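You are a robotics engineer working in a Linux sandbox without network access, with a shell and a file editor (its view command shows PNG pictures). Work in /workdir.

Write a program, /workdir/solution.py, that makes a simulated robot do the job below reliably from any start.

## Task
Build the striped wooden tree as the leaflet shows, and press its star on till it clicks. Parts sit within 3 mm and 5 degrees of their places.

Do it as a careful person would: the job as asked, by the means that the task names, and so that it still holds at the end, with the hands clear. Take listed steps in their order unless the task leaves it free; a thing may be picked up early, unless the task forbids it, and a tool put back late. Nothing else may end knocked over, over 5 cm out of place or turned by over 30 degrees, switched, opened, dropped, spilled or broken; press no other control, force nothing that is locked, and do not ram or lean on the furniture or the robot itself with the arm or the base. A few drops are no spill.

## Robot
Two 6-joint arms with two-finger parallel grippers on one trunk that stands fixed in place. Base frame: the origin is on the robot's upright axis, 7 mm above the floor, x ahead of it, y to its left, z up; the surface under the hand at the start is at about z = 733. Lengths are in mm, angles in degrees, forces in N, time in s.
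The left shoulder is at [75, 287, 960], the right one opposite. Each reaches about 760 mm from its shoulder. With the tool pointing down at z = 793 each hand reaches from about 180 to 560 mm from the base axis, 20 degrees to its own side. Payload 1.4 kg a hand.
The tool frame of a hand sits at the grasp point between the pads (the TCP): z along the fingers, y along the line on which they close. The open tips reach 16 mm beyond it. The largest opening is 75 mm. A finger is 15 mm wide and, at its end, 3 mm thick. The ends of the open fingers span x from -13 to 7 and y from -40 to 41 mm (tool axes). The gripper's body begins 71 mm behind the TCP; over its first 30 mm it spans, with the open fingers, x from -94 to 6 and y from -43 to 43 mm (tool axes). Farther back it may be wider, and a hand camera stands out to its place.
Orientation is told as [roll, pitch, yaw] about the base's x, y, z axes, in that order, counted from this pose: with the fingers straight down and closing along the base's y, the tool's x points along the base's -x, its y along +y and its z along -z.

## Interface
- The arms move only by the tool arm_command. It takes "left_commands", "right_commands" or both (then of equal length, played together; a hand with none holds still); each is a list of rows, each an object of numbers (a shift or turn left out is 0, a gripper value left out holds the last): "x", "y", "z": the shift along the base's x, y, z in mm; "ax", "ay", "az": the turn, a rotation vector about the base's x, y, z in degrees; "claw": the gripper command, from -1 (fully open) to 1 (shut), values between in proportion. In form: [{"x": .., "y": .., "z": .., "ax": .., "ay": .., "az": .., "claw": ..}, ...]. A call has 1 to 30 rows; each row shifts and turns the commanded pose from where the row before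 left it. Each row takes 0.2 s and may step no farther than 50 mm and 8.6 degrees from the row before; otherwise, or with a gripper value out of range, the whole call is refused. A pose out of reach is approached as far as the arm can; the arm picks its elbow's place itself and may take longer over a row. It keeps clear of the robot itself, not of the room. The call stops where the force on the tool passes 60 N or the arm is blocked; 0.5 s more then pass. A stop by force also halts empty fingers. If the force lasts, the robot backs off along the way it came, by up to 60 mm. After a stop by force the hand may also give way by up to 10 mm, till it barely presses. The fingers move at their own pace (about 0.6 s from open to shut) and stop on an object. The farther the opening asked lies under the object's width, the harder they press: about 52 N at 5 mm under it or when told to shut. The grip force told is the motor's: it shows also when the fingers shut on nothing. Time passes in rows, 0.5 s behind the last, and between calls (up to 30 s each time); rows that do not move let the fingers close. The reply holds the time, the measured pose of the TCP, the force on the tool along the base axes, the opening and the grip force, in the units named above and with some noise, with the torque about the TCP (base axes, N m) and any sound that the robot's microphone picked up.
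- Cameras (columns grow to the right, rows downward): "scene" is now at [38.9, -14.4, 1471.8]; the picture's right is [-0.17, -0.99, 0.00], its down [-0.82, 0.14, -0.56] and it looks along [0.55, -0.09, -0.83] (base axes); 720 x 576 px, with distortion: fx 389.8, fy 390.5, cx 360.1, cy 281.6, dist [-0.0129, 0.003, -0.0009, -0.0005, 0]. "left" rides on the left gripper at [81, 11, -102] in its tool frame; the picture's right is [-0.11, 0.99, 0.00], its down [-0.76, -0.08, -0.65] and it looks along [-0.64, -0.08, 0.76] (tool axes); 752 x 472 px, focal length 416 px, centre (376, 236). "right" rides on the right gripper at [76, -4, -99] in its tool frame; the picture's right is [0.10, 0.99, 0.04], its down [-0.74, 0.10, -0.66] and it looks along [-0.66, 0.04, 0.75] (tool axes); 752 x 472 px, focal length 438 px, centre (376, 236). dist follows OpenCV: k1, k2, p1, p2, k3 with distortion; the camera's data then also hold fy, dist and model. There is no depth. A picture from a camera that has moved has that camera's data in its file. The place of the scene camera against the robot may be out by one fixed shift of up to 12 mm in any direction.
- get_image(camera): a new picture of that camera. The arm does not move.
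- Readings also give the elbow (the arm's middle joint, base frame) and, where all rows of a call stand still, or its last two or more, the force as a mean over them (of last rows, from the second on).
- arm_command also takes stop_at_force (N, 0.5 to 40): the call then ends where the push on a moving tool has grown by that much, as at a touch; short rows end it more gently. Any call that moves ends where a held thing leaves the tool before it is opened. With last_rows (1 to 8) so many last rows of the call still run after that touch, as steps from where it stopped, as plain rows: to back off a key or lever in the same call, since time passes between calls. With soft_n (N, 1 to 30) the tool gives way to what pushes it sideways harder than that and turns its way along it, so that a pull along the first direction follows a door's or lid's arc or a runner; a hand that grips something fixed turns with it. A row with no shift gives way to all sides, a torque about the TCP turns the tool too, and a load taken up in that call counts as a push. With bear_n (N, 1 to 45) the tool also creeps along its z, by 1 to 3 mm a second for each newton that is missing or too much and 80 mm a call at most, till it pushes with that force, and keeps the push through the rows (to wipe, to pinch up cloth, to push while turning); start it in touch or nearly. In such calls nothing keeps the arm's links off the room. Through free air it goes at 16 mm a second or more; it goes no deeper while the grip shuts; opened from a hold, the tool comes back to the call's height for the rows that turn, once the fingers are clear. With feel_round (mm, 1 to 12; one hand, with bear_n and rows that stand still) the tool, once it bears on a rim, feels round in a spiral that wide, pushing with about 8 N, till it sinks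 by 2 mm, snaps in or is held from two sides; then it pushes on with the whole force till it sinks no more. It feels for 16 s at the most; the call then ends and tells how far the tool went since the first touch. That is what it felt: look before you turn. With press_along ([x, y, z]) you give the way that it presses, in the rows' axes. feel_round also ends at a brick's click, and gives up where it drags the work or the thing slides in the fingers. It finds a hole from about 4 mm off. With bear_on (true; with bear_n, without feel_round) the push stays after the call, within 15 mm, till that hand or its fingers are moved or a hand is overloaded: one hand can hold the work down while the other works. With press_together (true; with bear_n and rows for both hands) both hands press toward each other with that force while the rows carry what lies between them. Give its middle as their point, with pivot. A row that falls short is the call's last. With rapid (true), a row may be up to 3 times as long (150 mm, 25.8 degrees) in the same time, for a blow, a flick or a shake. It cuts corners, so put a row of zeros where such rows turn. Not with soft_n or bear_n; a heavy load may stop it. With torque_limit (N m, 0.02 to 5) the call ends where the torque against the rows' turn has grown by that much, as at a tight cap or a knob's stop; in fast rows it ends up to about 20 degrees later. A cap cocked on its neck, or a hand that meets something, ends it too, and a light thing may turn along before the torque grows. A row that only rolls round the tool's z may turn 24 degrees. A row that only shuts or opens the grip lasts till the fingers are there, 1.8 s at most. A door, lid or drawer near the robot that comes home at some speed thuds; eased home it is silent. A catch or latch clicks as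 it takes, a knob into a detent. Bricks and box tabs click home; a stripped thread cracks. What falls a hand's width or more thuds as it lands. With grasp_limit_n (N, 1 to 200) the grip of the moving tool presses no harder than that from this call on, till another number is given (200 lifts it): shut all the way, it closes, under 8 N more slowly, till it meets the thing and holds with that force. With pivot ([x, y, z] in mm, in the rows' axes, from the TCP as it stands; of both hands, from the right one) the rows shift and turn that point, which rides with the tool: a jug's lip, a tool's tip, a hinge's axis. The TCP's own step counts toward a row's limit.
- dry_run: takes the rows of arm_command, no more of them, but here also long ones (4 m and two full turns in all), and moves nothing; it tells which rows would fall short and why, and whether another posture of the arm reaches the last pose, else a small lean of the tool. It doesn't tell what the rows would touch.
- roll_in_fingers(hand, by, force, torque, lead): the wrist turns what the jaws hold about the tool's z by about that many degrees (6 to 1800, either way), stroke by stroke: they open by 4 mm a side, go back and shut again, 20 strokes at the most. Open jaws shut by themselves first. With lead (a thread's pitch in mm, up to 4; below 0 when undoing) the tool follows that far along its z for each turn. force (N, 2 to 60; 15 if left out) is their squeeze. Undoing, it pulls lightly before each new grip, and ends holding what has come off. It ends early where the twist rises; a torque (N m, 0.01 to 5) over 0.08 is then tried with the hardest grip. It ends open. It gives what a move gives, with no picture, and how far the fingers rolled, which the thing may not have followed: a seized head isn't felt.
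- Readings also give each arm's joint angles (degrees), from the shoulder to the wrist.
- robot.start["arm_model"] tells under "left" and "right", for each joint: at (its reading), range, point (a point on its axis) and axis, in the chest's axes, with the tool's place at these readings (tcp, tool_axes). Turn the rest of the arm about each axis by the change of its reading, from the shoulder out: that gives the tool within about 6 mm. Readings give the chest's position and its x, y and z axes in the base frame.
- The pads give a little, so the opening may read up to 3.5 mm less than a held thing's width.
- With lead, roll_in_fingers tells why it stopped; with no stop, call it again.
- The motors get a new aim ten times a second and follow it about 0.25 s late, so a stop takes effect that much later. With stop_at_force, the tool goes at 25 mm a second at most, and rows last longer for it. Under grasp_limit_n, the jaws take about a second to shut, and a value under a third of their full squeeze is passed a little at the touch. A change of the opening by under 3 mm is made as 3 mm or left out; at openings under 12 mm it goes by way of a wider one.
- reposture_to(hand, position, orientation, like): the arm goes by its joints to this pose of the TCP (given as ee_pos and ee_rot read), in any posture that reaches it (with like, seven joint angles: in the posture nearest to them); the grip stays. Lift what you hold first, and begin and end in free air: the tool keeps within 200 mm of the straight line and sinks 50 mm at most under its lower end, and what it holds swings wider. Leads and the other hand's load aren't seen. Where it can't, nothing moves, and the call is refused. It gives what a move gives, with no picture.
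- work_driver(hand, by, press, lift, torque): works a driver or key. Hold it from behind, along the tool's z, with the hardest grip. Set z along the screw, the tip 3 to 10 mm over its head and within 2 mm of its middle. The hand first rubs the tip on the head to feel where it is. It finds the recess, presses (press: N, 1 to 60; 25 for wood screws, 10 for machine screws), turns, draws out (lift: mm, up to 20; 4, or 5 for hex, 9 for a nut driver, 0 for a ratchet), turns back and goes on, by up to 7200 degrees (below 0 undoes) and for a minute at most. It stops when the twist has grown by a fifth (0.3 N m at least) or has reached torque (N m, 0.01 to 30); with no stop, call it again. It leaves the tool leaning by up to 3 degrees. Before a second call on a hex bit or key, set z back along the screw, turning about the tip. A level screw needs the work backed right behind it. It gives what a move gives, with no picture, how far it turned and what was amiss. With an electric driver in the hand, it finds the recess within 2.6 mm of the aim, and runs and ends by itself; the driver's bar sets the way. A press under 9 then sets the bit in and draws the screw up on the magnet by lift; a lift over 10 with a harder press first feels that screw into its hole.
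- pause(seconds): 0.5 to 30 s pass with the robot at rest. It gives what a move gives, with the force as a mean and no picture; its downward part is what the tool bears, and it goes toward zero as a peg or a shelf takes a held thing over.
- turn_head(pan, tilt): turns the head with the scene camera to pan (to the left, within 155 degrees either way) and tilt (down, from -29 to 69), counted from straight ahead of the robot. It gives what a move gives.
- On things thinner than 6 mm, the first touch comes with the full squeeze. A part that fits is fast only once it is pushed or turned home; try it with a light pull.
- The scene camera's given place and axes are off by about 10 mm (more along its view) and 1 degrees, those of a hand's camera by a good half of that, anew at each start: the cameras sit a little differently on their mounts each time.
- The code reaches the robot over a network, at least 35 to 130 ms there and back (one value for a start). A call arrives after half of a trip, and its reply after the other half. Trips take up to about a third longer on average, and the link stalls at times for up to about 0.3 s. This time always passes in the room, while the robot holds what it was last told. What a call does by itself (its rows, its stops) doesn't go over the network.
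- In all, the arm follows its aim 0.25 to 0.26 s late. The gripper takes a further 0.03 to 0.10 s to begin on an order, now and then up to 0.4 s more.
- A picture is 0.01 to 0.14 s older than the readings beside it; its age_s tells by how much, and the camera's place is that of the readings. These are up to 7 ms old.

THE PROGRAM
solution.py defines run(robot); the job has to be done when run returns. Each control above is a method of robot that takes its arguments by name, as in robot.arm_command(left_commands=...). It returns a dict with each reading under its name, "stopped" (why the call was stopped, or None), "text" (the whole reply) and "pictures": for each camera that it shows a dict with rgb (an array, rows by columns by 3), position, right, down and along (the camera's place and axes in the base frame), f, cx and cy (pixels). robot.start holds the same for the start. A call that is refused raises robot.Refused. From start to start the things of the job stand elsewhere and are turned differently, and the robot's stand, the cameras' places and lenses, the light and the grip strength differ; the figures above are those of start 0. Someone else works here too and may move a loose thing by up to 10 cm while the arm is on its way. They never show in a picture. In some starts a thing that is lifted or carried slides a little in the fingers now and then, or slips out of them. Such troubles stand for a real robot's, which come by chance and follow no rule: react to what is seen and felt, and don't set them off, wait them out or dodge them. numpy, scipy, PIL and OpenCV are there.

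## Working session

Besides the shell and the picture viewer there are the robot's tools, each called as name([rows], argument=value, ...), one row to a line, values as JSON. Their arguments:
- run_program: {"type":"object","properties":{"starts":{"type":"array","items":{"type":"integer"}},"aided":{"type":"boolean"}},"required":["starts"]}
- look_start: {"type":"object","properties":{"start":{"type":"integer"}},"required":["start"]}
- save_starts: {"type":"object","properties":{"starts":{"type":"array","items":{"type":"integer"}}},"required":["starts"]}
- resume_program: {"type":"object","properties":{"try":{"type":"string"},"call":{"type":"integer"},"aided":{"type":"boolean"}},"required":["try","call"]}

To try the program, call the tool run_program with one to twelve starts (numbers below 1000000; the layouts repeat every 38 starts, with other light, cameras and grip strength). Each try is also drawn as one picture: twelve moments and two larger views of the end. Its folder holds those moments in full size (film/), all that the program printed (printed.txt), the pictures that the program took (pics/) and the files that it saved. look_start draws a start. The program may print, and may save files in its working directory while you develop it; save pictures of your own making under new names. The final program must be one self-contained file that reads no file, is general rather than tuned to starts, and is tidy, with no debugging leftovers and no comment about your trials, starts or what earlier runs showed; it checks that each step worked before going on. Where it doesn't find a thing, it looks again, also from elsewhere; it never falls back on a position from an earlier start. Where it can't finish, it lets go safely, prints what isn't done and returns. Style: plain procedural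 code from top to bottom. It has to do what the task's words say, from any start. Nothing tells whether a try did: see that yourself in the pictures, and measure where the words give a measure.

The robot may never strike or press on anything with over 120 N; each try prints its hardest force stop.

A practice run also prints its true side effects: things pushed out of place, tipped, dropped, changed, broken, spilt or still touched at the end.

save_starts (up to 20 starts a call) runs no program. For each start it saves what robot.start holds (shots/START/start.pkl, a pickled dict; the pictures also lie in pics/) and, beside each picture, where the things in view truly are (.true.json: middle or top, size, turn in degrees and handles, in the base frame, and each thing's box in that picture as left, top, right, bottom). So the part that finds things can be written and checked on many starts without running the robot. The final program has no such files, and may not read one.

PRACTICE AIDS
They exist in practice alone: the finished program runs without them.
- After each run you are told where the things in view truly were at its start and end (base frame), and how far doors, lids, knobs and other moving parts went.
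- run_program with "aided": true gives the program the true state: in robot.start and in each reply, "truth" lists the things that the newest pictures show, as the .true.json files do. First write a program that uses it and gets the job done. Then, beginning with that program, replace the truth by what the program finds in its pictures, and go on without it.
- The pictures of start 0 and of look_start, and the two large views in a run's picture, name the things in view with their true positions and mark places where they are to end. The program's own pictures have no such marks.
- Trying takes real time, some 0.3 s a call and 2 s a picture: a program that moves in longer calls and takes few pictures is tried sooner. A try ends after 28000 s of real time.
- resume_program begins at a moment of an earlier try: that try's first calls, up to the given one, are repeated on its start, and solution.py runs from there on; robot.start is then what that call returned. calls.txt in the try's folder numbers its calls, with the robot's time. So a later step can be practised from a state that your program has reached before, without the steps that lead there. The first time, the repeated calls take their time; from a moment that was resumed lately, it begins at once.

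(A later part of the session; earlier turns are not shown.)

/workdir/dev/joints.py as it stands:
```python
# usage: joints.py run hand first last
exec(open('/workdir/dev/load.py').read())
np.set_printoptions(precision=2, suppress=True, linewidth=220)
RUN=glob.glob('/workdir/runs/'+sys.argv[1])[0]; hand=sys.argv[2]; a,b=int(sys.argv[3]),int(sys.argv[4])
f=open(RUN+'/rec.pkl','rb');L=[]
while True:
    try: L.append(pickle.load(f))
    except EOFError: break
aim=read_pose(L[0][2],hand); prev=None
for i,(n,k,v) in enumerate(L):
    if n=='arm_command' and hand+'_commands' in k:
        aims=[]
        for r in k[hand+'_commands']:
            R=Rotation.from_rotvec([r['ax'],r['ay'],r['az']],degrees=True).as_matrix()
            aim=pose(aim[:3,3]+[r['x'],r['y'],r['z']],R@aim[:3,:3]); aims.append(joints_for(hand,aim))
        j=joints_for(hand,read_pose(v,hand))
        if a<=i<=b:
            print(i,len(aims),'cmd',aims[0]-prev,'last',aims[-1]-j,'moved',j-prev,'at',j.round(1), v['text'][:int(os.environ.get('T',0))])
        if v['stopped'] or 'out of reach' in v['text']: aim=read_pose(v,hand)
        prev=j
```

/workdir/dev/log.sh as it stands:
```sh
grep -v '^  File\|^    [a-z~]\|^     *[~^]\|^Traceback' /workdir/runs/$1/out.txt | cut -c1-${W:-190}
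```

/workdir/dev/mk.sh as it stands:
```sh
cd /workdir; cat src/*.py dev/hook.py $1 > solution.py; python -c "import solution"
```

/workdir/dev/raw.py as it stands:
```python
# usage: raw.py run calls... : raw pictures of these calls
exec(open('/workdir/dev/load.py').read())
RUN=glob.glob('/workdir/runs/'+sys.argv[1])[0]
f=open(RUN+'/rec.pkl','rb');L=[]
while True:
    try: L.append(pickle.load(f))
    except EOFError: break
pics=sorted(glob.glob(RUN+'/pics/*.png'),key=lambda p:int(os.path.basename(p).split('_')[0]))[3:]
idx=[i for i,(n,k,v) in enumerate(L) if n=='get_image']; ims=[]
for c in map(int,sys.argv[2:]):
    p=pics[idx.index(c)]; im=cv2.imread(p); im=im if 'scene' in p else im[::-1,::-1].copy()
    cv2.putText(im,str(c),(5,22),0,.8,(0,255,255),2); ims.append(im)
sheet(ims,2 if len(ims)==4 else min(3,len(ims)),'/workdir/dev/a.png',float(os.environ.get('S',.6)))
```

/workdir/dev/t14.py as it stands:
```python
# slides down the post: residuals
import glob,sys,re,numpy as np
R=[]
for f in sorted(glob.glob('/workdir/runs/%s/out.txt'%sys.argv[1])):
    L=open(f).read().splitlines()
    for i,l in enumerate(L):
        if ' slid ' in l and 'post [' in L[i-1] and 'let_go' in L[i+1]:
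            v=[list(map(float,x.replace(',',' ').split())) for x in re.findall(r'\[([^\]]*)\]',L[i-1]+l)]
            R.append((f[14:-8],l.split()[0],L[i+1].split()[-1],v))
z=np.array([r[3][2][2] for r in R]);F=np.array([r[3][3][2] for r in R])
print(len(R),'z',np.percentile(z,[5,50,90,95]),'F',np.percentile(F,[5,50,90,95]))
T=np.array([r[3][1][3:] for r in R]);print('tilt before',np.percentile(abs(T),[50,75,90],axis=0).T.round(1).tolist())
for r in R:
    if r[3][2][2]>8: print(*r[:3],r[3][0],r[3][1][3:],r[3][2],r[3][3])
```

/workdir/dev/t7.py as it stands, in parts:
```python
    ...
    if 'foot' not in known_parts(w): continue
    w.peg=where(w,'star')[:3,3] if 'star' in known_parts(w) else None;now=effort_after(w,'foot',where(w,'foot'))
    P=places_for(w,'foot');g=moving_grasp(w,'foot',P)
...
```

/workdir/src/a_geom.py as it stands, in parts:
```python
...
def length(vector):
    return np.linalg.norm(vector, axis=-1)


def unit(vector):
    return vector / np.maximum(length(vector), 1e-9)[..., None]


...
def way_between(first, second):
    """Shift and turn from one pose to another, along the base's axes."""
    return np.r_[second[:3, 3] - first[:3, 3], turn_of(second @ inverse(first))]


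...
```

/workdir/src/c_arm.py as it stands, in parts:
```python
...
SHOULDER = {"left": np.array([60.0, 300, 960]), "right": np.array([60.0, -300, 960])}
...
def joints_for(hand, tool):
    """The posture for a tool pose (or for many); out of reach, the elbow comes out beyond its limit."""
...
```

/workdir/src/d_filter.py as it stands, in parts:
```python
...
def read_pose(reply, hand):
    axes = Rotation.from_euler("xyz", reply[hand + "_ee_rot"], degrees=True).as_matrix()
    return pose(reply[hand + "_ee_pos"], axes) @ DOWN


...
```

```bash
cd /workdir && sed -i "s/w.peg=where(w,'star')\[:3,3\]/w.peg=inverse(w.board)@where(w,'star')/" dev/t7.py; (python dev/t7.py $(seq 0 18) > /tmp/a.txt) & python dev/t7.py $(seq 19 37) > /tmp/b.txt; wait; cat /tmp/a.txt /tmp/b.txt | sed 's/\[[a-z]* t[-0-9]* f[0-6]\?[0-9]\]//g; s/  */ /g' | cut -c1-200
```

```text
 0 now 25 -> 10 (470,-20,180)g34 7s
 1 now 29 stay orange(207,100,-84):6 t18 l0 15s
 2 now 57 -> 29 (530,-20,168)g18 red(630,-274,106):4 t18 l0 9s
 3 now 23 -> 4 (440, 90, 36)g18 6s
 4 now 83 -> 30 (420,120,-168)g10 teal(623,-307,-105):4 t18 l0 8s
 5 now 53 -> 13 (380, 20, 0)g33 [trunk t41 f70] 8s
 6 now 74 -> 42 (360, 80,180)g33 pink(195,-133,-105):18 t0 l-20 20s
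 7 now 31 -> 10 (400, 60, 0)g27 9s
 8 now 138 -> 5 (390, 50, 0)g36 8s
 9 now 53 -> 6 (410, 60, 36)g27 9s
10 now 31 -> 30 (390,-70,-36)g45 red(211,-372,-88):7 t35 l0 16s
11 now 23 -> 8 (410,-90, 0)g54 9s
12 now 46 -> 30 (340,120, 36)g42 blue(206,199,78):7 t18 l0 15s
13 now 30 -> 15 (400, 60,180)g40 10s
14 now 26 -> 6 (520, 0, 0)g50 7s
15 now 56 -> 27 (530,120,-24)g37 pink(485,-340,-113):2 t0 l0 9s
16 now 63 -> 26 (450, 0,180)g20 green(611,-134,-85):5 t18 l0 10s
17 now 36 -> 8 (460, 70, 36)g18 10s
18 now 32 -> 31 (420,-70,144)g50 blue(203,-78,-94):9 t35 l0 16s
19 now 9 -> 7 (430, 60, 0)g38 10s
20 now 101 -> 53 (510, 10, 0)g41 cream(461,250,124):3 t0 l0 pink(714,-150,-28):9 t35 l0 15s
21 now 68 -> 28 (480, 0, 0)g20 teal(610,-290,77):8 t18 l0 10s
22 now 61 -> 21 (480, 60, 36)g18 8s
23 now 142 -> 24 (480, 50,-144)g17 8s
24 now 77 -> 28 (430,-20, 0)g30 blue(240,-64,-178):1 t0 l0 17s
26 now 41 -> 9 (530,-70,180)g44 8s
27 now 61 -> 16 (370,-10,168)g13 [trunk t35 f73] 9s
28 now 139 -> 19 (440,100,-144)g23 [trunk t28 f90] 8s
29 now 19 -> 7 (390, 20,-168)g47 8s
30 now 54 -> 14 (430,120,-144)g22 6s
31 now 52 -> 10 (400, 0,180)g12 9s
32 now 47 -> 44 (410,-40,-36)g36 teal(226,-153,75):11 t20 l-12 19s
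33 now 153 -> 29 (530,-60,-12)g22 teal(440,-253,-70):0 t0 l0 10s
34 now 66 -> 30 (310,-120,180)g23 orange(213,294,94):6 t18 l0 12s
35 now 143 -> 12 (410, 30,-168)g21 9s
36 now 23 -> 7 (490, 30, 0)g38 9s
37 now 38 -> 8 (430, 0,180)g40 [trunk t35 f87] 9s
```

```bash
cd /workdir && sh dev/mk.sh && cat > dev/sum.sh <<'EOF'
# usage: sum.sh 028 : setbacks and odd events of each try of a run
for d in /workdir/runs/$1_*; do echo "== ${d##*/}"; W=${W:-110} sh /workdir/dev/log.sh ${d##*/} | grep 'SETB\|>>>\|Error\|drag\|scan\|inspect\|===' | grep -v ">>> \[('stopped\|>>> \[('[a-z]* hand out\|'snap'" | sed 's/^\( *[0-9]*\) *[0-9]* */\1 /; s/SETBACK /! /' | head -${N:-16}; done
EOF
```

```text
(no output)
```

run_program(starts=[229,230,240,243,244,249,250,252,256,262])

```text
start 229: the program ran to its end; ended at 935 s after 520 calls; force stops 0; side effects: none; picture: runs/028_start229/film.png
truly, at the start (base frame, mm): tree foot middle [393.0, -89.0, 838.0], turned 158.0 degrees; tree trunk middle [248.0, -69.0, 753.0], turned 133.0 degrees; green tree slat middle [329.0, 116.0, 749.0], turned -90.0 degrees; red tree slat middle [261.0, -318.0, 749.0], turned 1.0 degrees; teal tree slat middle [456.0, -386.0, 749.0], turned -71.0 degrees; orange tree slat middle [207.0, 100.0, 749.0], turned -84.0 degrees; cream tree slat middle [478.0, 183.0, 747.0], turned -82.0 degrees; purple tree slat middle [227.0, -426.0, 749.0], turned 152.0 degrees; blue tree slat middle [278.0, 162.0, 749.0], turned 117.0 degrees; pink tree slat middle [311.0, -208.0, 749.0], turned 45.0 degrees; tree star middle [252.0, -167.0, 772.0], turned 91.0 degrees; tree parts board middle [323.0, -89.0, 742.0], turned -89.0 degrees; tree leaflet middle [632.0, -56.0, 867.0],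 turned -94.0 degrees
truly, at the end (base frame, mm): tree foot middle [392.0, -89.0, 838.0], turned 158.0 degrees; green tree slat middle [392.0, -89.0, 796.0], turned 158.0 degrees; red tree slat middle [392.0, -89.0, 813.0], turned 158.0 degrees; teal tree slat middle [392.0, -89.0, 830.0], turned -22.0 degrees; orange tree slat middle [392.0, -89.0, 847.0], turned 158.0 degrees; cream tree slat middle [392.0, -89.0, 864.0], turned 158.0 degrees; purple tree slat middle [392.0, -89.0, 881.0], turned 158.0 degrees; blue tree slat middle [392.0, -89.0, 898.0], turned -22.0 degrees; pink tree slat middle [392.0, -89.0, 915.0], turned -22.0 degrees; tree star middle [392.0, -89.0, 958.0], turned 159.0 degrees; painted t-shirt middle [496.0, 479.0, 766.0], its own corners (two of the hem, then the upper outer ends) [[575.0, 484.0, 736.0], [503.0, 476.0, 736.0], [447.0, 578.0, 736.0], [551.0, 403.0, 736.0]], the middle of its top edge [413.0, 502.0, 740.0], 20% lying open
The tree is built and its star has clicked on.

start 230: the program ran to its end; ended at 1332 s after 856 calls; force stops 0; side effects: none; picture: runs/028_start230/film.png
truly, at the start (base frame, mm): tree foot middle [582.0, -70.0, 836.0], turned 172.0 degrees; tree trunk middle [404.0, -91.0, 751.0], turned -107.0 degrees; green tree slat middle [444.0, 98.0, 748.0], turned 92.0 degrees; red tree slat middle [630.0, -275.0, 748.0], turned 106.0 degrees; teal tree slat middle [519.0, -233.0, 748.0], turned -14.0 degrees; orange tree slat middle [384.0, 27.0, 748.0], turned 88.0 degrees; cream tree slat middle [611.0, 138.0, 748.0], turned 116.0 degrees; purple tree slat middle [425.0, -343.0, 748.0], turned -109.0 degrees; blue tree slat middle [361.0, 181.0, 748.0], turned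 -47.0 degrees; pink tree slat middle [549.0, -426.0, 748.0], turned -41.0 degrees; tree star middle [421.0, -191.0, 771.0], turned 103.0 degrees; tree parts board middle [500.0, -119.0, 740.0], turned -90.0 degrees
truly, at the end (base frame, mm): tree foot middle [528.0, -52.0, 836.0], turned 176.0 degrees; tree trunk middle [528.0, -52.0, 774.0], turned 177.0 degrees; green tree slat middle [528.0, -52.0, 794.0], turned -4.0 degrees; red tree slat middle [528.0, -52.0, 811.0], turned 176.0 degrees; teal tree slat middle [528.0, -52.0, 827.0], turned -4.0 degrees; orange tree slat middle [528.0, -52.0, 844.0], turned -4.0 degrees; cream tree slat middle [528.0, -52.0, 861.0], turned 176.0 degrees; purple tree slat middle [528.0, -52.0, 878.0], turned 176.0 degrees; blue tree slat middle [528.0, -52.0, 895.0], turned -4.0 degrees; pink tree slat middle [528.0, -52.0, 912.0], turned -4.0 degrees; tree star middle [528.0, -52.0, 953.0], turned -1.0 degrees
Not done; not on the tree: star

start 240: the program ran to its end; ended at 1071 s after 648 calls; force stops 0; side effects: none; picture: runs/028_start240/film.png
truly, at the start (base frame, mm): tree foot middle [406.0, 160.0, 845.0], turned -71.0 degrees; tree trunk middle [349.0, 0.0, 760.0], turned -4.0 degrees; green tree slat middle [308.0, 328.0, 756.0], turned -78.0 degrees; red tree slat middle [540.0, -161.0, 756.0], turned -71.0 degrees; teal tree slat middle [377.0, -77.0, 756.0], turned 178.0 degrees; orange tree slat middle [202.0, 326.0, 756.0], turned 127.0 degrees; cream tree slat middle [367.0, 372.0, 756.0], turned 85.0 degrees; purple tree slat middle [492.0, -205.0, 756.0], turned -42.0 degrees; blue tree slat middle [206.0, 199.0, 756.0], turned 78.0 degrees; pink tree slat middle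 [388.0, -147.0, 756.0], turned -132.0 degrees; tree star middle [311.0, -19.0, 779.0], turned 103.0 degrees; tree parts board middle [368.0, 90.0, 749.0], turned -77.0 degrees; tree leaflet middle [679.0, 94.0, 875.0], turned -77.0 degrees; painted t-shirt middle [420.0, 687.0, 774.0], its own corners (two of the hem, then the upper outer ends) [[496.0, 709.0, 744.0], [427.0, 685.0, 743.0], [350.0, 772.0, 743.0], [490.0, 624.0, 743.0]], the middle of its top edge [333.0, 691.0, 747.0], 20% lying open
truly, at the end (base frame, mm): tree foot middle [378.0, 119.0, 845.0], turned 33.0 degrees; tree trunk middle [377.0, 119.0, 782.0], turned -147.0 degrees; green tree slat middle [377.0, 119.0, 803.0], turned 33.0 degrees; red tree slat middle [377.0, 119.0, 820.0], turned 33.0 degrees; teal tree slat middle [377.0, 119.0, 837.0], turned -147.0 degrees; orange tree slat middle [377.0, 119.0, 854.0], turned 33.0 degrees; cream tree slat middle [377.0, 119.0, 871.0], turned 33.0 degrees; purple tree slat middle [377.0, 119.0, 888.0], turned 33.0 degrees; blue tree slat middle [377.0, 119.0, 905.0], turned -147.0 degrees; pink tree slat middle [378.0, 119.0, 921.0], turned -147.0 degrees; tree star middle [378.0, 119.0, 963.0], turned 31.0 degrees; painted t-shirt middle [420.0, 687.0, 774.0], its own corners (two of the hem, then the upper outer ends) [[496.0, 709.0, 744.0], [427.0, 685.0, 743.0], [350.0, 772.0, 743.0], [490.0, 624.0, 743.0]], the middle of its top edge [333.0, 691.0, 747.0], 20% lying open
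The tree is built and its star has clicked on.

start 243: the program ran to its end; ended at 792 s after 460 calls; force stops 0; side effects: none; picture: runs/028_start243/film.png
truly, at the start (base frame, mm): tree foot middle [548.0, 45.0, 845.0], turned -71.0 degrees; tree trunk middle [455.0, 43.0, 757.0], turned -74.0 degrees; green tree slat middle [372.0, 345.0, 753.0], turned 61.0 degrees; red tree slat middle [403.0, -176.0, 753.0], turned -68.0 degrees; teal tree slat middle [468.0, -139.0, 753.0], turned 92.0 degrees; orange tree slat middle [335.0, 154.0, 753.0], turned 76.0 degrees; cream tree slat middle [592.0, 257.0, 753.0], turned 100.0 degrees; purple tree slat middle [329.0, -174.0, 753.0], turned 180.0 degrees; blue tree slat middle [443.0, 281.0, 753.0], turned 36.0 degrees; pink tree slat middle [485.0, -340.0, 753.0], turned -113.0 degrees; tree star middle [351.0, -65.0, 777.0], turned 78.0 degrees; tree parts board middle [451.0, 13.0, 746.0], turned -102.0 degrees
truly, at the end (base frame, mm): tree foot middle [509.0, 126.0, 845.0], turned -23.0 degrees; tree trunk middle [509.0, 126.0, 780.0], turned -23.0 degrees; green tree slat middle [509.0, 126.0, 801.0], turned -23.0 degrees; red tree slat middle [509.0, 126.0, 819.0], turned -23.0 degrees; teal tree slat middle [509.0, 126.0, 836.0], turned 157.0 degrees; orange tree slat middle [509.0, 126.0, 854.0], turned 157.0 degrees; cream tree slat middle [509.0, 126.0, 871.0], turned 157.0 degrees; purple tree slat middle [509.0, 126.0, 888.0], turned 157.0 degrees; blue tree slat middle [509.0, 126.0, 906.0], turned -23.0 degrees; pink tree slat middle [509.0, 126.0, 923.0], turned -23.0 degrees; tree star middle [509.0, 126.0, 966.0], turned 159.0 degrees
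The tree is built and its star has clicked on.

start 244: the program ran to its end; ended at 854 s after 477 calls; force stops 0; side effects: none; picture: runs/028_start244/film.png
truly, at the start (base frame, mm): tree foot middle [518.0, -79.0, 844.0], turned -92.0 degrees; tree trunk middle [418.0, -96.0, 756.0], turned -30.0 degrees; green tree slat middle [611.0, -134.0, 752.0], turned -85.0 degrees; red tree slat middle [460.0, 186.0, 752.0], turned -101.0 degrees; teal tree slat middle [345.0, -138.0, 752.0], turned -56.0 degrees; orange tree slat middle [376.0, 126.0, 752.0], turned -56.0 degrees; cream tree slat middle [571.0, 217.0, 752.0], turned 121.0 degrees; purple tree slat middle [427.0, -380.0, 752.0], turned 120.0 degrees; blue tree slat middle [339.0, 42.0, 752.0], turned 125.0 degrees; pink tree slat middle [372.0, -235.0, 752.0], turned 26.0 degrees; tree star middle [407.0, -183.0, 776.0], turned -84.0 degrees; tree parts board middle [476.0, -75.0, 745.0], turned -83.0 degrees
truly, at the end (base frame, mm): tree foot middle [452.0, -4.0, 844.0], turned -179.0 degrees; tree trunk middle [452.0, -4.0, 779.0], turned 2.0 degrees; green tree slat middle [452.0, -4.0, 801.0], turned -178.0 degrees; red tree slat middle [452.0, -4.0, 818.0], turned 1.0 degrees; teal tree slat middle [452.0, -4.0, 836.0], turned 1.0 degrees; orange tree slat middle [452.0, -4.0, 853.0], turned 1.0 degrees; cream tree slat middle [452.0, -4.0, 871.0], turned -178.0 degrees; purple tree slat middle [452.0, -4.0, 888.0], turned -179.0 degrees; blue tree slat middle [452.0, -4.0, 906.0], turned -179.0 degrees; pink tree slat middle [452.0, -3.0, 923.0], turned 2.0 degrees; tree star middle [452.0, -4.0, 967.0], turned -179.0 degrees; painted t-shirt middle [571.0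, 511.0, 769.0], its own corners (two of the hem, then the upper outer ends) [[649.0, 527.0, 739.0], [578.0, 509.0, 739.0], [509.0, 602.0, 739.0], [636.0, 443.0, 739.0]], the middle of its top edge [485.0, 522.0, 743.0], 20% lying open
The tree is built and its star has clicked on.

start 249: the program ran to its end; ended at 1103 s after 643 calls; force stops 0; side effects: none; picture: runs/028_start249/film.png
truly, at the start (base frame, mm): tree foot middle [580.0, -1.0, 849.0], turned -37.0 degrees; tree trunk middle [376.0, 33.0, 763.0], turned 12.0 degrees; green tree slat middle [457.0, 190.0, 759.0], turned 16.0 degrees; red tree slat middle [331.0, -69.0, 759.0], turned -70.0 degrees; teal tree slat middle [610.0, -290.0, 757.0], turned 77.0 degrees; orange tree slat middle [317.0, 122.0, 759.0], turned 100.0 degrees; cream tree slat middle [369.0, 345.0, 759.0], turned 121.0 degrees; purple tree slat middle [456.0, -189.0, 759.0], turned 179.0 degrees; blue tree slat middle [333.0, 272.0, 759.0], turned 154.0 degrees; pink tree slat middle [466.0, -253.0, 759.0], turned -34.0 degrees; tree star middle [388.0, -87.0, 782.0], turned 92.0 degrees; tree parts board middle [460.0, 18.0, 752.0], turned -92.0 degrees
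truly, at the end (base frame, mm): tree foot middle [476.0, 9.0, 849.0], turned -3.0 degrees; tree trunk middle [476.0, 9.0, 785.0], turned -3.0 degrees; green tree slat middle [476.0, 9.0, 806.0], turned -3.0 degrees; red tree slat middle [476.0, 9.0, 823.0], turned -3.0 degrees; teal tree slat middle [476.0, 9.0, 841.0], turned 178.0 degrees; orange tree slat middle [476.0, 9.0, 858.0], turned 177.0 degrees; cream tree slat middle [476.0, 9.0, 875.0], turned 177.0 degrees; purple tree slat middle [476.0, 9.0, 892.0], turned 178.0 degrees; blue tree slat middle [476.0, 9.0, 909.0], turned 177.0 degrees; pink tree slat middle [476.0, 9.0, 926.0], turned -3.0 degrees; tree star middle [476.0, 9.0, 969.0], turned -4.0 degrees
The tree is built and its star has clicked on.

start 250: the program ran to its end; ended at 1045 s after 629 calls; force stops 0; side effects: none; picture: runs/028_start250/film.png
truly, at the start (base frame, mm): tree foot middle [507.0, 58.0, 857.0], turned -13.0 degrees; tree trunk middle [375.0, 15.0, 768.0], turned 3.0 degrees; green tree slat middle [384.0, -374.0, 764.0], turned 155.0 degrees; red tree slat middle [454.0, -225.0, 764.0], turned -36.0 degrees; teal tree slat middle [464.0, 205.0, 764.0], turned -83.0 degrees; orange tree slat middle [288.0, 255.0, 764.0], turned 161.0 degrees; cream tree slat middle [415.0, 253.0, 764.0], turned 83.0 degrees; purple tree slat middle [308.0, -188.0, 764.0], turned -80.0 degrees; blue tree slat middle [289.0, 65.0, 764.0], turned 113.0 degrees; pink tree slat middle [398.0, -133.0, 764.0], turned 55.0 degrees; tree star middle [314.0, -82.0, 788.0], turned 92.0 degrees; tree parts board middle [400.0, -20.0, 757.0], turned -98.0 degrees; tree leaflet middle [684.0, -30.0, 882.0], turned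 -101.0 degrees
truly, at the end (base frame, mm): tree foot middle [461.0, 52.0, 857.0], turned 36.0 degrees; tree trunk middle [461.0, 52.0, 791.0], turned 35.0 degrees; green tree slat middle [461.0, 53.0, 813.0], turned -145.0 degrees; red tree slat middle [461.0, 52.0, 831.0], turned 36.0 degrees; teal tree slat middle [461.0, 53.0, 848.0], turned 35.0 degrees; orange tree slat middle [461.0, 53.0, 866.0], turned 36.0 degrees; cream tree slat middle [461.0, 53.0, 884.0], turned 35.0 degrees; purple tree slat middle [461.0, 52.0, 901.0], turned -144.0 degrees; blue tree slat middle [461.0, 53.0, 919.0], turned -144.0 degrees; pink tree slat middle [461.0, 53.0, 937.0], turned 36.0 degrees; tree star middle [461.0, 52.0, 980.0], turned 34.0 degrees
The tree is built and its star has clicked on.

start 252: the program ran to its end; ended at 1071 s after 630 calls; force stops 0; side effects: none; picture: runs/028_start252/film.png
truly, at the start (base frame, mm): tree foot middle [443.0, -124.0, 848.0], turned -60.0 degrees; tree trunk middle [312.0, -45.0, 762.0], turned 26.0 degrees; green tree slat middle [322.0, -208.0, 758.0], turned -94.0 degrees; red tree slat middle [417.0, -364.0, 758.0], turned 59.0 degrees; teal tree slat middle [462.0, 120.0, 758.0], turned 78.0 degrees; orange tree slat middle [252.0, 21.0, 758.0], turned -140.0 degrees; cream tree slat middle [558.0, 85.0, 752.0], turned -95.0 degrees; purple tree slat middle [235.0, -275.0, 758.0], turned -75.0 degrees; blue tree slat middle [240.0, -64.0, 758.0], turned -178.0 degrees; pink tree slat middle [220.0, -396.0, 758.0], turned -100.0 degrees; tree star middle [284.0, -194.0, 781.0], turned 85.0 degrees; tree parts board middle [374.0, -106.0, 751.0], turned -95.0 degrees; tree leaflet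 middle [698.0, -74.0, 876.0], turned -87.0 degrees
truly, at the end (base frame, mm): tree foot middle [427.0, -78.0, 848.0], turned -35.0 degrees; tree trunk middle [427.0, -78.0, 784.0], turned 145.0 degrees; green tree slat middle [427.0, -78.0, 805.0], turned 143.0 degrees; red tree slat middle [427.0, -77.0, 823.0], turned -36.0 degrees; teal tree slat middle [427.0, -77.0, 840.0], turned 144.0 degrees; orange tree slat middle [427.0, -77.0, 857.0], turned -35.0 degrees; cream tree slat middle [427.0, -77.0, 874.0], turned -35.0 degrees; purple tree slat middle [427.0, -77.0, 891.0], turned 145.0 degrees; blue tree slat middle [427.0, -77.0, 909.0], turned -35.0 degrees; pink tree slat middle [427.0, -77.0, 926.0], turned -35.0 degrees; tree star middle [427.0, -78.0, 968.0], turned 147.0 degrees
The tree is built and its star has clicked on.

start 256: the program ran to its end; ended at 1190 s after 729 calls; force stops 0; side effects: none; picture: runs/028_start256/film.png
truly, at the start (base frame, mm): tree foot middle [557.0, 41.0, 846.0], turned -102.0 degrees; tree trunk middle [424.0, -11.0, 760.0], turned 175.0 degrees; green tree slat middle [495.0, 257.0, 756.0], turned 96.0 degrees; red tree slat middle [424.0, -239.0, 756.0], turned 72.0 degrees; teal tree slat middle [310.0, -213.0, 756.0], turned -96.0 degrees; orange tree slat middle [324.0, 54.0, 756.0], turned -98.0 degrees; cream tree slat middle [349.0, 178.0, 756.0], turned -102.0 degrees; purple tree slat middle [348.0, -239.0, 756.0], turned 91.0 degrees; blue tree slat middle [430.0, 217.0, 756.0], turned -6.0 degrees; pink tree slat middle [588.0, -183.0, 756.0], turned -159.0 degrees; tree star middle [374.0, -69.0, 780.0], turned 88.0 degrees; tree parts board middle [459.0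, 22.0, 749.0], turned -92.0 degrees
truly, at the end (base frame, mm): tree foot middle [450.0, 83.0, 846.0], turned 179.0 degrees; tree trunk middle [450.0, 83.0, 783.0], turned 178.0 degrees; green tree slat middle [450.0, 83.0, 803.0], turned 176.0 degrees; red tree slat middle [450.0, 83.0, 821.0], turned 0.0 degrees; teal tree slat middle [450.0, 83.0, 838.0], turned -2.0 degrees; orange tree slat middle [450.0, 83.0, 855.0], turned 178.0 degrees; cream tree slat middle [450.0, 83.0, 872.0], turned 179.0 degrees; purple tree slat middle [450.0, 83.0, 889.0], turned -1.0 degrees; blue tree slat middle [450.0, 83.0, 906.0], turned -1.0 degrees; pink tree slat middle [450.0, 83.0, 923.0], turned 179.0 degrees; tree star middle [450.0, 83.0, 965.0], turned -1.0 degrees
The tree is built and its star has clicked on.

start 262: the program ran to its end; ended at 713 s after 388 calls; force stops 0; side effects: none; picture: runs/028_start262/film.png
truly, at the start (base frame, mm): tree foot middle [420.0, 121.0, 845.0], turned -102.0 degrees; tree trunk middle [292.0, 81.0, 760.0], turned 175.0 degrees; green tree slat middle [217.0, 16.0, 756.0], turned -95.0 degrees; red tree slat middle [368.0, -262.0, 756.0], turned 60.0 degrees; teal tree slat middle [507.0, -159.0, 751.0], turned -86.0 degrees; orange tree slat middle [213.0, 294.0, 756.0], turned 94.0 degrees; cream tree slat middle [437.0, 377.0, 756.0], turned -85.0 degrees; purple tree slat middle [326.0, -15.0, 756.0], turned 80.0 degrees; blue tree slat middle [281.0, 245.0, 756.0], turned 86.0 degrees; pink tree slat middle [259.0, -244.0, 756.0], turned -40.0 degrees; tree star middle [255.0, -16.0, 779.0], turned 94.0 degrees; tree parts board middle [328.0, 82.0, 749.0], turned -86.0 degrees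; tree leaflet middle [641.0, 107.0, 875.0], turned -80.0 degrees
truly, at the end (base frame, mm): tree foot middle [295.0, -119.0, 845.0], turned 180.0 degrees; orange tree slat middle [296.0, -119.0, 853.0], turned 0.0 degrees; cream tree slat middle [437.0, 377.0, 756.0], turned -85.0 degrees; purple tree slat middle [326.0, -15.0, 756.0], turned 80.0 degrees; blue tree slat middle [281.0, 245.0, 756.0], turned 86.0 degrees; pink tree slat middle [259.0, -244.0, 756.0], turned -40.0 degrees; tree star middle [255.0, -16.0, 779.0], turned 94.0 degrees; tree parts board middle [328.0, 82.0, 749.0], turned -86.0 degrees; tree leaflet middle [641.0, 107.0, 875.0], turned -80.0 degrees
Not done; not on the tree: cream, purple, blue, pink, star
```

```bash
cd /workdir; W=130 N=9 sh dev/sum.sh 028; python dev/t14.py '028_*' | cut -c1-200
```

```text
== 028_start229
 188 ! stopped in row 6 (right hand): the held thing left the tool
 359 ! stopped in row 22 (right hand): the held thing left the tool
== 028_start230
  88 ! stopped in row 8 (right hand): the force on the tool changed by as much as was asked
  89 >>> [('heard', 'thud')]
 137 ! the green part does not show in its place
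 141 inspect_tree green
 732 ! the star part did not go onto the post
 804 ! stopped in row 6 (right hand): the arm was blocked
 824 ! the star did not click
 827 ! the right arm has no clear way
 829 ! the right arm has no clear way
== 028_start240
 120 ! stopped in row 7 (left hand): the force on the tool changed by as much as was asked
 121 >>> [('heard', 'thud')]
 171 ! stopped in row 5 (left hand): the force on the tool changed by as much as was asked
 254 ! the teal part did not go onto the post
 276 ! the teal part did not go onto the post
 309 ! the teal part did not go onto the post
 399 ! stopped in row 5 (left hand): the force on the tool changed by as much as was asked
 450 ! stopped in row 5 (left hand): the force on the tool changed by as much as was asked
== 028_start243
  62 >>> [('the left forearm leant on something, up to 5 N', '')]
  63 >>> [('the left forearm leant on something, up to 5 N', '')]
  64 >>> [('the left forearm leant on something, up to 4 N', '')]
  65 >>> [('the left forearm leant on something, up to 5 N', '')]
  66 >>> [('the left forearm leant on something, up to 5 N', '')]
  67 >>> [('the left forearm leant on something, up to 5 N', '')]
  68 >>> [('the left forearm leant on something, up to 5 N', '')]
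  69 >>> [('the left forearm leant on something, up to 6 N', '')]
  70 >>> [('the left forearm leant on something, up to 6 N', '')]
== 028_start244
== 028_start249
 116 ! stopped in row 6 (left hand): the force on the tool changed by as much as was asked
 117 >>> [('heard', 'thud')]
 135 ! stopped in row 7 (left hand): the held thing left the tool
 150 ! the fingers did not close on the green part
 166 ! the fingers did not close on the green part
 232 ! the green part does not show in its place
 237 inspect_tree green
 329 ! stopped in row 7 (right hand): the force on the tool changed by as much as was asked
 330 >>> [('heard', 'thud')]
== 028_start250
  93 ! the foot is not where it was
 121 ! the foot is not where it was
 157 ! the foot is not where it was
 203 ! the trunk part did not go onto the post
 222 ! the foot is not where it was
 247 ! stopped in row 13 (left hand): the force on the tool changed by as much as was asked
 581 ! stopped in row 7 (right hand): the force on the tool changed by as much as was asked
== 028_start252
 114 ! stopped in row 9 (left hand): the held thing left the tool
 162 ! stopped in row 7 (right hand): the force on the tool changed by as much as was asked
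 250 ! stopped in row 9 (right hand): the force on the tool changed by as much as was asked
 328 drag cream
 614 ! stopped in row 6 (left hand): the arm was blocked
== 028_start256
 144 ! the green part does not come in line with the post
 387 ! the purple part did not go onto the post
 411 ! the purple part did not go onto the post
 444 ! the purple part did not go onto the post
 505 ! the purple part did not go onto the post
 639 ! the pink part did not go onto the post
 704 ! the star part did not go onto the post
== 028_start262
  44 ! stopped in row 7 (left hand): the held thing left the tool
 209 drag teal
 218 ! the teal part is not at the fingers
 221 drag teal
 254 ! stopped in row 8 (left hand): the held thing left the tool
 259 drag teal
 387 ! the left arm has no clear way
 387 ! the left arm has no clear way
 387 ! the left arm has no clear wayTraceback (most recent call last):
  File "/workdir/dev/t14.py", line 11, in <module>
    print(len(R),'z',np.percentile(z,[5,50,90,95]),'F',np.percentile(F,[5,50,90,95]))
                     ~~~~~~~~~~~~~^^^^^^^^^^^^^^^^
    return _quantile_unchecked(
        a, q, axis, out, overwrite_input, method, keepdims, weights)
    return _ureduce(a,
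                    func=_quantile_ureduce_func,
    ...<5 lines>...
                    overwrite_input=overwrite_input,
                    method=method)
    r = func(a, **kwargs)
    result = _quantile(arr,
                       quantiles=q,
    ...<2 lines>...
                       out=out,
                       weights=wgt)
    slices_having_nans = np.isnan(arr[-1, ...])
                                  ~~~^^^^^^^^^
IndexError: index -1 is out of bounds for axis 0 with size 0
```

```bash
cd /workdir && cat > dev/t14.py <<'EOF'
# slides down the post: residuals
import glob,sys,re,pickle,numpy as np
np.set_printoptions(precision=1,suppress=True,linewidth=200)
T=[];Zs=[]
for f in sorted(glob.glob('/workdir/runs/%s/out.txt'%sys.argv[1])):
    L=open(f).read().splitlines(); g=open(f[:-7]+'rec.pkl','rb'); R=[]
    while True:
        try: R.append(pickle.load(g))
        except EOFError: break
    for i,l in enumerate(L):
        if ' lead_down ' in l:
            c=int(l.split()[0]); h,n=l.split()[-2:]; v=[np.array(list(map(float,x.split()))) for x in re.findall(r'\[([^\]]*)\]',L[i-1])]
            b=[r for r in R[:c+1] if r[0]=='arm_command'][-1][2]; k,a=R[c+1][1:]; T.append(v[1][3:])
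            rows=k[h+'_commands']; dz=a[h+'_ee_pos'][2]-b[h+'_ee_pos'][2]; want=sum(r['z'] for r in rows); Zs.append(dz-want)
            if a['stopped'] or dz-want>25: print(f[22:-8],c,n,'in',v[0][0],'tilt',v[1][3:],'dz %.0f of %.0f'%(dz,want),re.findall(r'row \d+',str(a['stopped'])),'F',b[h+'_force'],a[h+'_force'])
print(len(T),'tilt',np.percentile(np.abs(T),[50,75,90],axis=0).T.tolist().__repr__()[:0],np.percentile(np.abs(T),[50,75,90],axis=0).T.ravel(),'lag',np.percentile(Zs,[5,50,80]))
EOF
python dev/t14.py '028_*'; W=150 sh dev/log.sh 028_start256 | awk '$1>=372 && $1<=412' | grep 'post\|settled\|dip' | sed 's/.*look \(.\)[a-z]* .*purple:\([^ ]*\).*inhand/\1 \2/' | cut -c1-110; python dev/joints.py 028_start256 right 379 385 | cut -c1-150
```

```text
t230 87 trunk in -13.6 tilt [ 0.  -0.4  0.3] dz -24 of -109 ['row 8'] F [1.8, 0.1, 0.2] [-1.4, -0.5, -0.4]
t240 119 green in 34.9 tilt [ 2.  -1.6 -0.3] dz -13 of -132 ['row 7'] F [-1.4, 0.2, -0.5] [-0.7, 0.1, 0.6]
t240 170 red in 55.5 tilt [ 0.9 -1.8 -2.3] dz -6 of -134 ['row 5'] F [1.0, -1.4, 0.5] [-0.3, 0.8, -0.4]
t240 398 orange in -23.5 tilt [ 2.4 -1.1  0. ] dz -5 of -102 ['row 5'] F [-0.9, -0.2, -1.6] [-0.3, 0.6, 1.5]
t240 449 cream in -14.9 tilt [-0.7 -1.6 -1.2] dz -4 of -82 ['row 5'] F [0.2, -0.6, 0.7] [-2.7, 0.0, -1.6]
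t244 308 cream in -10.5 tilt [1.  1.4 0.2] dz -56 of -84 [] F [0.1, 0.2, -0.8] [-0.4, 0.2, 0.5]
t249 115 trunk in 17.0 tilt [ 0.7 -2.9  0.8] dz -5 of -135 ['row 6'] F [0.1, -0.1, -0.7] [-2.0, 0.6, 3.2]
t249 328 teal in 49.5 tilt [-0.4 -0.8 -0.2] dz -11 of -121 ['row 7'] F [0.9, 0.0, -0.9] [-0.5, -1.9, -1.5]
t249 464 purple in -23.8 tilt [-7.3  6.2 -0.4] dz -7 of -58 ['row 15'] F [-0.7, -1.9, -0.8] [-1.5, -1.5, -2.4]
t250 246 trunk in 0.6 tilt [ 0.7  2.  -0.2] dz -45 of -98 ['row 13'] F [1.8, -1.0, -1.0] [-1.0, -0.5, 3.7]
t250 285 green in 69.1 tilt [-1.6  1.4  0.3] dz -126 of -159 [] F [-0.2, -0.4, -2.9] [-1.1, -0.5, 0.9]
t250 317 red in 3.1 tilt [-0.6  0.9 -0. ] dz -67 of -93 [] F [0.7, 0.9, -1.0] [0.2, -0.5, 0.8]
t250 381 teal in 55.1 tilt [-1.1  0.8 -0.3] dz -98 of -128 [] F [0.2, 0.6, -0.6] [-0.2, -1.1, 1.1]
t250 580 pink in -10.8 tilt [-0.5  0.7 -0.3] dz -8 of -43 ['row 7'] F [0.0, 0.5, -0.3] [-2.0, -1.6, 3.2]
t252 161 green in -66.7 tilt [-1.3 -1.9 -0. ] dz -9 of -149 ['row 7'] F [0.3, -1.0, -0.2] [-0.5, -1.4, 0.8]
t252 249 red in -31.6 tilt [-2.8  2.4 -1.4] dz -5 of -136 ['row 9'] F [0.5, -1.0, -0.7] [-2.2, -0.1, 3.2]
86 tilt  [0.5 1.  1.9 0.5 1.1 1.9 0.2 0.4 0.9] lag [ 4.2 17.8 22.9]
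 372   636   settled purple False [ 1.   0.1  2.5 -0.7  0.8 -0.7]
r 0.95/1 [13.4  0.2 17.4] post [ 1.5  0.5 11.   0.8 -1.5 -0.5]
l 0.98/4 [13.8  0.2 17.3] post [-0.5  1.6  9.9  0.7 -1.3 -0.1]
 377   640   settled purple True [ 0.5  0.5 -0.7 -0.5  0.7 -0.2]
r 0.95/0 [13.4  0.2 17.4] post [-0.   0.5  5.7  0.9 -0.5  0.8]
l 0.97/1 [13.5  0.1 17.4] post [ 0.1  0.9  5.4  0.7 -0.6  0.4]
 379   640  dip right purple
r 0.94/1 [13.4  0.  17.3] post [12.4 14.9 -5.8  0.6  0.3 -0.5]
l 0.94/1 [13.8  0.  17.2] post [11.9 15.  -5.8  0.5  0.3 -0.3]
 387   648  SETBACK the purple part did not go onto the post
 390   655 look scene 9  inhand [13.8  0.  17.2] post [13.9 16.7  1.9  1.2 -0.3 -0.4]
r 0.94/0 [13.4  0.  17.3] post [ 1.3 -0.9 22.  -1.2  0.9 -0.1]
l 0.96/2 [13.4  0.  17.3] post [ 0.7 -0.5 21.4 -1.4  1.   0.2]
 401   675   settled purple True [ 0.6 -0.3  2.1 -0.7  0.8 -0.5]
r 0.96/0 [13.3  0.1 17.3] post [ 0.5 -0.2  9.6  0.8 -0.6 -0.5]
l 0.96/0 [13.2  0.  17.3] post [ 0.4  0.1  9.3  0.7 -0.6 -0.4]
 403   675  dip right purple
r 0.91/0 [13.3  0.  17.3] post [ 2.5  1.5 -1.7 -1.4  1.3 -0.1]
l 1.00/1 [13.7  0.  17.2] post [ 1.7  1.5 -1.2 -1.5  1.2 -0.2]
 411   683  SETBACK the purple part did not go onto the post
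380 3 cmd [ 0.01  2.19 -0.27 -0.19  0.04  0.02] last [ 0.   -0.47  1.37 -0.45 -0.08 -0.01] moved [ 0.01  1.7  -1.64  0.25  0.12  0.04] at [ 50.6  45.2
381 3 cmd [-0.    1.57 -0.26 -0.11  0.06  0.  ] last [-0.05  0.13  1.61 -1.09 -0.01 -0.05] moved [ 0.05  0.81 -1.87  0.97  0.07  0.05] at [ 50.6  46. 
382 3 cmd [-0.    1.99 -0.26 -0.11  0.06  0.  ] last [ 0.07  0.07  1.58 -0.91  0.15  0.07] moved [-0.07  1.11 -1.83  0.8  -0.09 -0.07] at [ 50.5  47.1
383 3 cmd [-0.    1.97 -0.26 -0.11  0.06  0.  ] last [ 0.04  0.1   1.77 -1.12  0.08  0.04] moved [-0.04  1.01 -2.03  1.   -0.02 -0.03] at [ 50.5  48.1
384 3 cmd [-0.    2.21 -0.26 -0.11  0.06  0.  ] last [-0.02  0.27  0.86 -0.36 -0.02 -0.06] moved [ 0.02  0.96 -1.12  0.25  0.08  0.06] at [ 50.5  49.1
385 3 cmd [-0.    2.05 -0.26 -0.11  0.06  0.  ] last [-0.05 -0.58  1.37 -0.39  0.06  0.01] moved [ 0.05  1.52 -1.62  0.27 -0.   -0.01] at [ 50.6  50.6
```

```bash
cd /workdir && cat > dev/t17.py <<'EOF'
# dips
exec(open('/workdir/dev/load.py').read())
import re
np.set_printoptions(precision=1,suppress=True,linewidth=200)
A=[]
for f in sorted(glob.glob('/workdir/runs/%s/out.txt'%sys.argv[1])):
    L=open(f).read().splitlines(); g=open(f[:-7]+'rec.pkl','rb'); R=[]
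    while True:
        try: R.append(pickle.load(g))
        except EOFError: break
    for i,l in enumerate(L):
        if ' dip ' in l and 'post [' in L[i-1] and 'post [' in L[i+2]:
            c=int(l.split()[0]); h,n=l.split()[-2:]; V=lambda s:[np.array(list(map(float,x.split()))) for x in re.findall(r'\[([^\]]*)\]',s)]
            if R[c+1][0]!='arm_command': continue
            b=[r for r in R[:c+1] if r[0]=='arm_command'][-1][2]; a=R[c+1][2]; j0,j1=(joints_for(h,read_pose(x,h)) for x in (b,a))
            d=np.array(b[h+'_ee_pos'])-SHOULDER[h]; m=np.array(a[h+'_ee_pos'])-b[h+'_ee_pos']; u=unit(d[:2])
            bad='did not go' in L[i+3]; A.append([bad,length(d[:2]),m[:2]@u,m[2],*(j1-j0)[1:4]])
            if bad: print(f[14:17],f[23:-8],c,n,'r%.0f'%length(d[:2]),'in',V(L[i-1])[0][0],V(L[i-1])[1][[0,1,2,5]],'>',V(L[i+2])[1][[0,1,2,5]],'1st',np.array(A[-1][2:]))
A=np.array(A)
for lo,hi in((0,380),(380,440),(440,490),(490,600)):
    B=A[(A[:,1]>lo)&(A[:,1]<=hi)]; G=B[B[:,0]==0]; print(lo,len(B),'bad',int(B[:,0].sum()),np.median(G[:,2:],0),np.percentile(G[:,2],[10,90]))
EOF
python dev/t17.py '02[268]_*'
```

```text
022 3 442 red r490 in -55.0 [0.1 0.2 7.2 1.2] > [21.1  4.6  0.   4.3] 1st [ 3.8 -7.8  1.5 -0.7 -0.3]
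022 8 506 star r505 in -8.1 [ 0.2 -0.4  9.5  0.3] > [ 0.6  0.5 -3.5  0.1] 1st [  1.4 -12.    1.9  -0.9   0.8]
022 8 553 star r506 in -8.3 [-0.1 -0.1 10.4 -0.4] > [-0.1  0.5 -2.4 -0.5] 1st [  0.8 -12.5   1.5   0.1  -0.1]
028 230 724 star r524 in -5.0 [0.7 0.4 7.7 0. ] > [ 0.2  0.2 -1.9 -0.1] 1st [ 0.8 -9.8  2.  -1.7  1.5]
028 240 246 teal r353 in -25.9 [ 0.9 -0.4  7.7  0.1] > [ 3.7 -2.9 -0.9  0.1] 1st [ 3.9 -7.4  2.4 -1.4  0.6]
028 240 268 teal r354 in -25.7 [ 0.7 -0.1  7.6  0.2] > [ 2.9 -1.5 -0.9  0.2] 1st [ 2.7 -7.4  2.5 -1.6  1. ]
028 240 301 teal r353 in -25.5 [-0.1 -0.2  8.   0.2] > [ 2.5 -2.  -0.4  0.1] 1st [ 3.3 -8.2  2.4 -1.3  0.6]
028 249 578 star r514 in -6.6 [-0.2  1.   6.3 -0.3] > [10.5 11.5 -3.8 -0.6] 1st [ 3.  -6.9  1.5 -1.1  0.4]
028 250 195 trunk r465 in 0.4 [-0.6  0.   6.9 -0.4] > [ 2.9 -5.2  0.1 -1. ] 1st [ 1.3 -8.2  1.1  0.  -0.2]
028 256 379 purple r558 in 13.5 [0.1 0.9 5.4 0.4] > [11.9 15.  -5.8 -0.3] 1st [ 4.4 -6.1  1.7 -1.6  0.3]
028 256 403 purple r557 in 13.2 [ 0.4  0.1  9.3 -0.4] > [ 1.7  1.5 -1.2 -0.2] 1st [  1.9 -10.9   1.7  -0.9   0.4]
028 256 436 purple r557 in 13.3 [ 0.1  0.7  8.9 -0.1] > [10.4 12.4  1.8 -0.1] 1st [ 3.  -9.1  1.8 -1.3  0.4]
028 256 497 purple r532 in -23.7 [-0.5  0.8  9.2 -0.5] > [ 3.2  4.6 -0.2 -0.7] 1st [ 2.4 -4.2  1.  -0.8  0.2]
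028 256 631 pink r541 in -10.9 [ 0.8  0.   9.6 -0.8] > [ 1.7  1.6 -1.7 -0.8] 1st [  1.7 -10.7   1.5  -0.4   0. ]
028 256 696 star r545 in -4.9 [-0.4  0.6 11.9 -0.5] > [ 1.9  1.4 -1.2 -0.8] 1st [  1.1 -11.1   1.6  -0.6   0.4]
0 33 bad 3 [  0.7 -15.9   2.8  -0.   -0.1] [0.1 1.6]
380 59 bad 0 [  0.4 -14.1   2.1   0.   -0. ] [-0.1  1.3]
440 72 bad 2 [  0.7 -14.7   1.9  -0.   -0.1] [0.2 1.2]
490 84 bad 10 [  0.6 -13.2   1.7  -0.1  -0. ] [-0.1  1.5]
```

```bash
cd /workdir && cat > dev/t18.py <<'EOF'
# presses
exec(open('/workdir/dev/load.py').read())
np.set_printoptions(precision=0,suppress=True,linewidth=200)
for f in sorted(glob.glob('/workdir/runs/%s/out.txt'%sys.argv[1])):
    L=open(f).read().splitlines(); g=open(f[:-7]+'rec.pkl','rb'); R=[]
    while True:
        try: R.append(pickle.load(g))
        except EOFError: break
    for i,l in enumerate(L):
        if ' press_home ' in l:
            c=int(l.split()[0]); h=l.split()[-1]; b=[r for r in R[:c+1] if r[0]=='arm_command'][-1][2]; s=''
            for n,k,v in R[c+1:c+9]:
                if n!='arm_command' or len(k.get(h+'_commands',[]))!=6: break
                s+=' %.0f'%v[h+'_force'][2]+('*' if v.get('heard') else '')+('B' if v['stopped'] else ''); last=v
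            print(f[14:17],f[23:-8],c,h[0],joints_for(h,read_pose(b,h))[1:5],L[i-1].split('post')[-1][:18],s,'| F',np.array(last[h+'_force'][:2]),'d',way_between(read_pose(b,h),read_pose(last,h)))
EOF
python dev/t18.py '028_*'; W=140 sh dev/log.sh 028_start230 | awk '$1>=803 && $1<=829' | grep -v settled | cut -c1-4,11-
```

```text
028 229 508 l [29. 74. 40. 71.]  [ 0.2  0.  -8.3    2 8 13* 20 | F [-1.  1.] d [ -6.   2. -11.   2.   2.  -1.]
028 230 797 r [ 44.  50.  59. 111.]  [-0.   0.1 -3.5 -  4 9 18 21 27 31 5B | F [-2.  1.] d [-1.  0.  0. -0.  1. -0.]
028 230 816 r [ 46.  46.  61. 112.]  [ 0.2 -0.1 -6.8 -  6 14 19 24 28 33 37 | F [-2. -0.] d [ -5.  -0. -18.  -2.   3.   1.]
028 240 635 r [ 29.  78.  33. 107.]  [-0.4 -0.1 -8.8 -  2 9 16* 21 | F [ 0. -2.] d [ -2.  -5. -11.  -3.   1.   0.]
028 243 451 l [25. 78. 43. 91.]  [ -0.1   0.2 -11.  1 | F [-0. -0.] d [-0.  0. -1.  0.  0. -0.]
028 244 464 r [ 23.  81.  40. 115.]  [-0.   0.5 -8.5 -  3 8 14 20* 24 | F [2. 1.] d [ -6.   0. -18.  -2.   2.   1.]
028 249 631 r [ 35.  64.  51. 120.]  [ 0.3  0.5 -8.1 -  2 8 14 20* 23 | F [1. 0.] d [ -4.  -0. -17.  -2.   3.   1.]
028 250 618 r [24. 81. 27. 90.]  [ -0.5  -0.6 -10.  4 8* 15 | F [-0.  0.] d [-3. -1. -9. -1.  1.  0.]
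028 252 609 l [25. 83. 27. 82.]  [  0.1  -0.5 -10.  3 9 16 20* 2B | F [-0. -0.] d [-2.  1. -4.  1.  1. -0.]
028 252 621 l [26. 83. 28. 82.]  [  0.1  -0.7 -12.  5 | F [-0. -1.] d [-1.  0. -2.  0.  0. -0.]
028 256 718 r [ 41.  56.  51. 123.]  [-0.2 -0.3 -7.9    0 7 12* 18 | F [0. 0.] d [ -4.  -1. -13.  -1.   2.   1.]
 804   >>> [('stopped', 'stopped in row 6 (right hand): the arm was blocked; the commanded pose is now the measured one')]
 804   SETBACK stopped in row 6 (right hand): the arm was blocked
 807 look scene 5  inhand [-5.  -0.7 41.2] post [-0.2 -0.4 -2.1 -3.5  6.2 -1.3]
 807 thread right star
 808  dip right star
 815  look right 4 star:0.92/0 inhand [-4.7 -0.6 41.3] post [ 0.5 -0.1 -7.3 -3.8  6.6 -0.9]
 816  look left 11 star:0.91/3 inhand [-4.5 -0.5 41.1] post [ 0.2 -0.1 -6.8 -3.7  6.6 -1.1]
 816  press_home right
 824   SETBACK the star did not click
 827 look scene 5  inhand [-4.5 -0.5 41.1] post [ 0.4 -0.  -7.8 -4.7  7.2 -0.2]
 827 put_down right star
 827  SETBACK the right arm has no clear way
 829 look scene 5  inhand [-4.5 -0.5 41.1] post [ 0.4 -0.1 -7.8 -4.7  7.2 -0.2]
 829 put_down right star
 829  SETBACK the right arm has no clear way
```

```bash
cd /workdir && W=140 sh dev/log.sh 028_start230 | grep -n 'heard'; W=140 sh dev/log.sh 028_start230 | tail -6; S=1 python dev/raw.py 028_start230 732 797 816; python - <<'EOF'
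import cv2,numpy as np
a=cv2.imread('/workdir/dev/a.png')
cv2.imwrite('/workdir/dev/a.png',cv2.resize(np.hstack([a[60:400,752*i+260:752*i+500] for i in range(3)]),None,fx=1.7,fy=1.7,interpolation=cv2.INTER_CUBIC))
EOF
python dev/joints.py 028_start230 right 798 805 | cut -d' ' -f1,2,3- | sed 's/cmd.*last/last/; s/at \[.*//'
```

```text
55:  89   157    >>> [('heard', 'thud')]
489: 853  1323  >>> [('heard', 'snap')]
 851  1315  SETBACK the right arm has no clear way
Trying again: the right arm has no clear way
 851  1315 let_go right star
 852  1319  fingers 33 32.6 0.1
 853  1323  >>> [('heard', 'snap')]
Not done; not on the tree: star
798 6 last [-0.04  0.31  4.43 -0.06 -1.32 -0.04] moved [ 0.02  1.53 -3.16  2.66 -0.12  0.24] 
799 6 last [-0.04  2.39  5.78  2.41 -2.59  0.04] moved [ 0.01  0.11  0.06  0.22 -0.15  0.03] 
800 6 last [-0.07  4.46  7.13  4.85 -3.95  0.08] moved [ 0.02  0.12  0.06  0.27 -0.05  0.07] 
801 6 last [-0.03  6.48  8.3   7.36 -5.38  0.22] moved [-0.03  0.17  0.23  0.19  0.01 -0.02] 
802 6 last [-0.04  8.04  9.62 10.   -6.73  0.28] moved [ 0.01  0.63  0.09  0.07 -0.07  0.06] 
803 6 last [-0.06 10.04 11.16 12.49 -8.01  0.48] moved [ 0.02  0.2  -0.13  0.21 -0.13 -0.09] 
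804 6 last [ 0.02 13.46 12.77 16.14 -9.79  0.4 ] moved [-0.08 -1.23 -0.2  -0.94  0.36  0.19] 
805 1 last [ 0.   -0.22 -0.18  0.02 -0.15 -0.02] moved [-0.   -0.09 -0.06 -0.09  0.19  0.01] 
```

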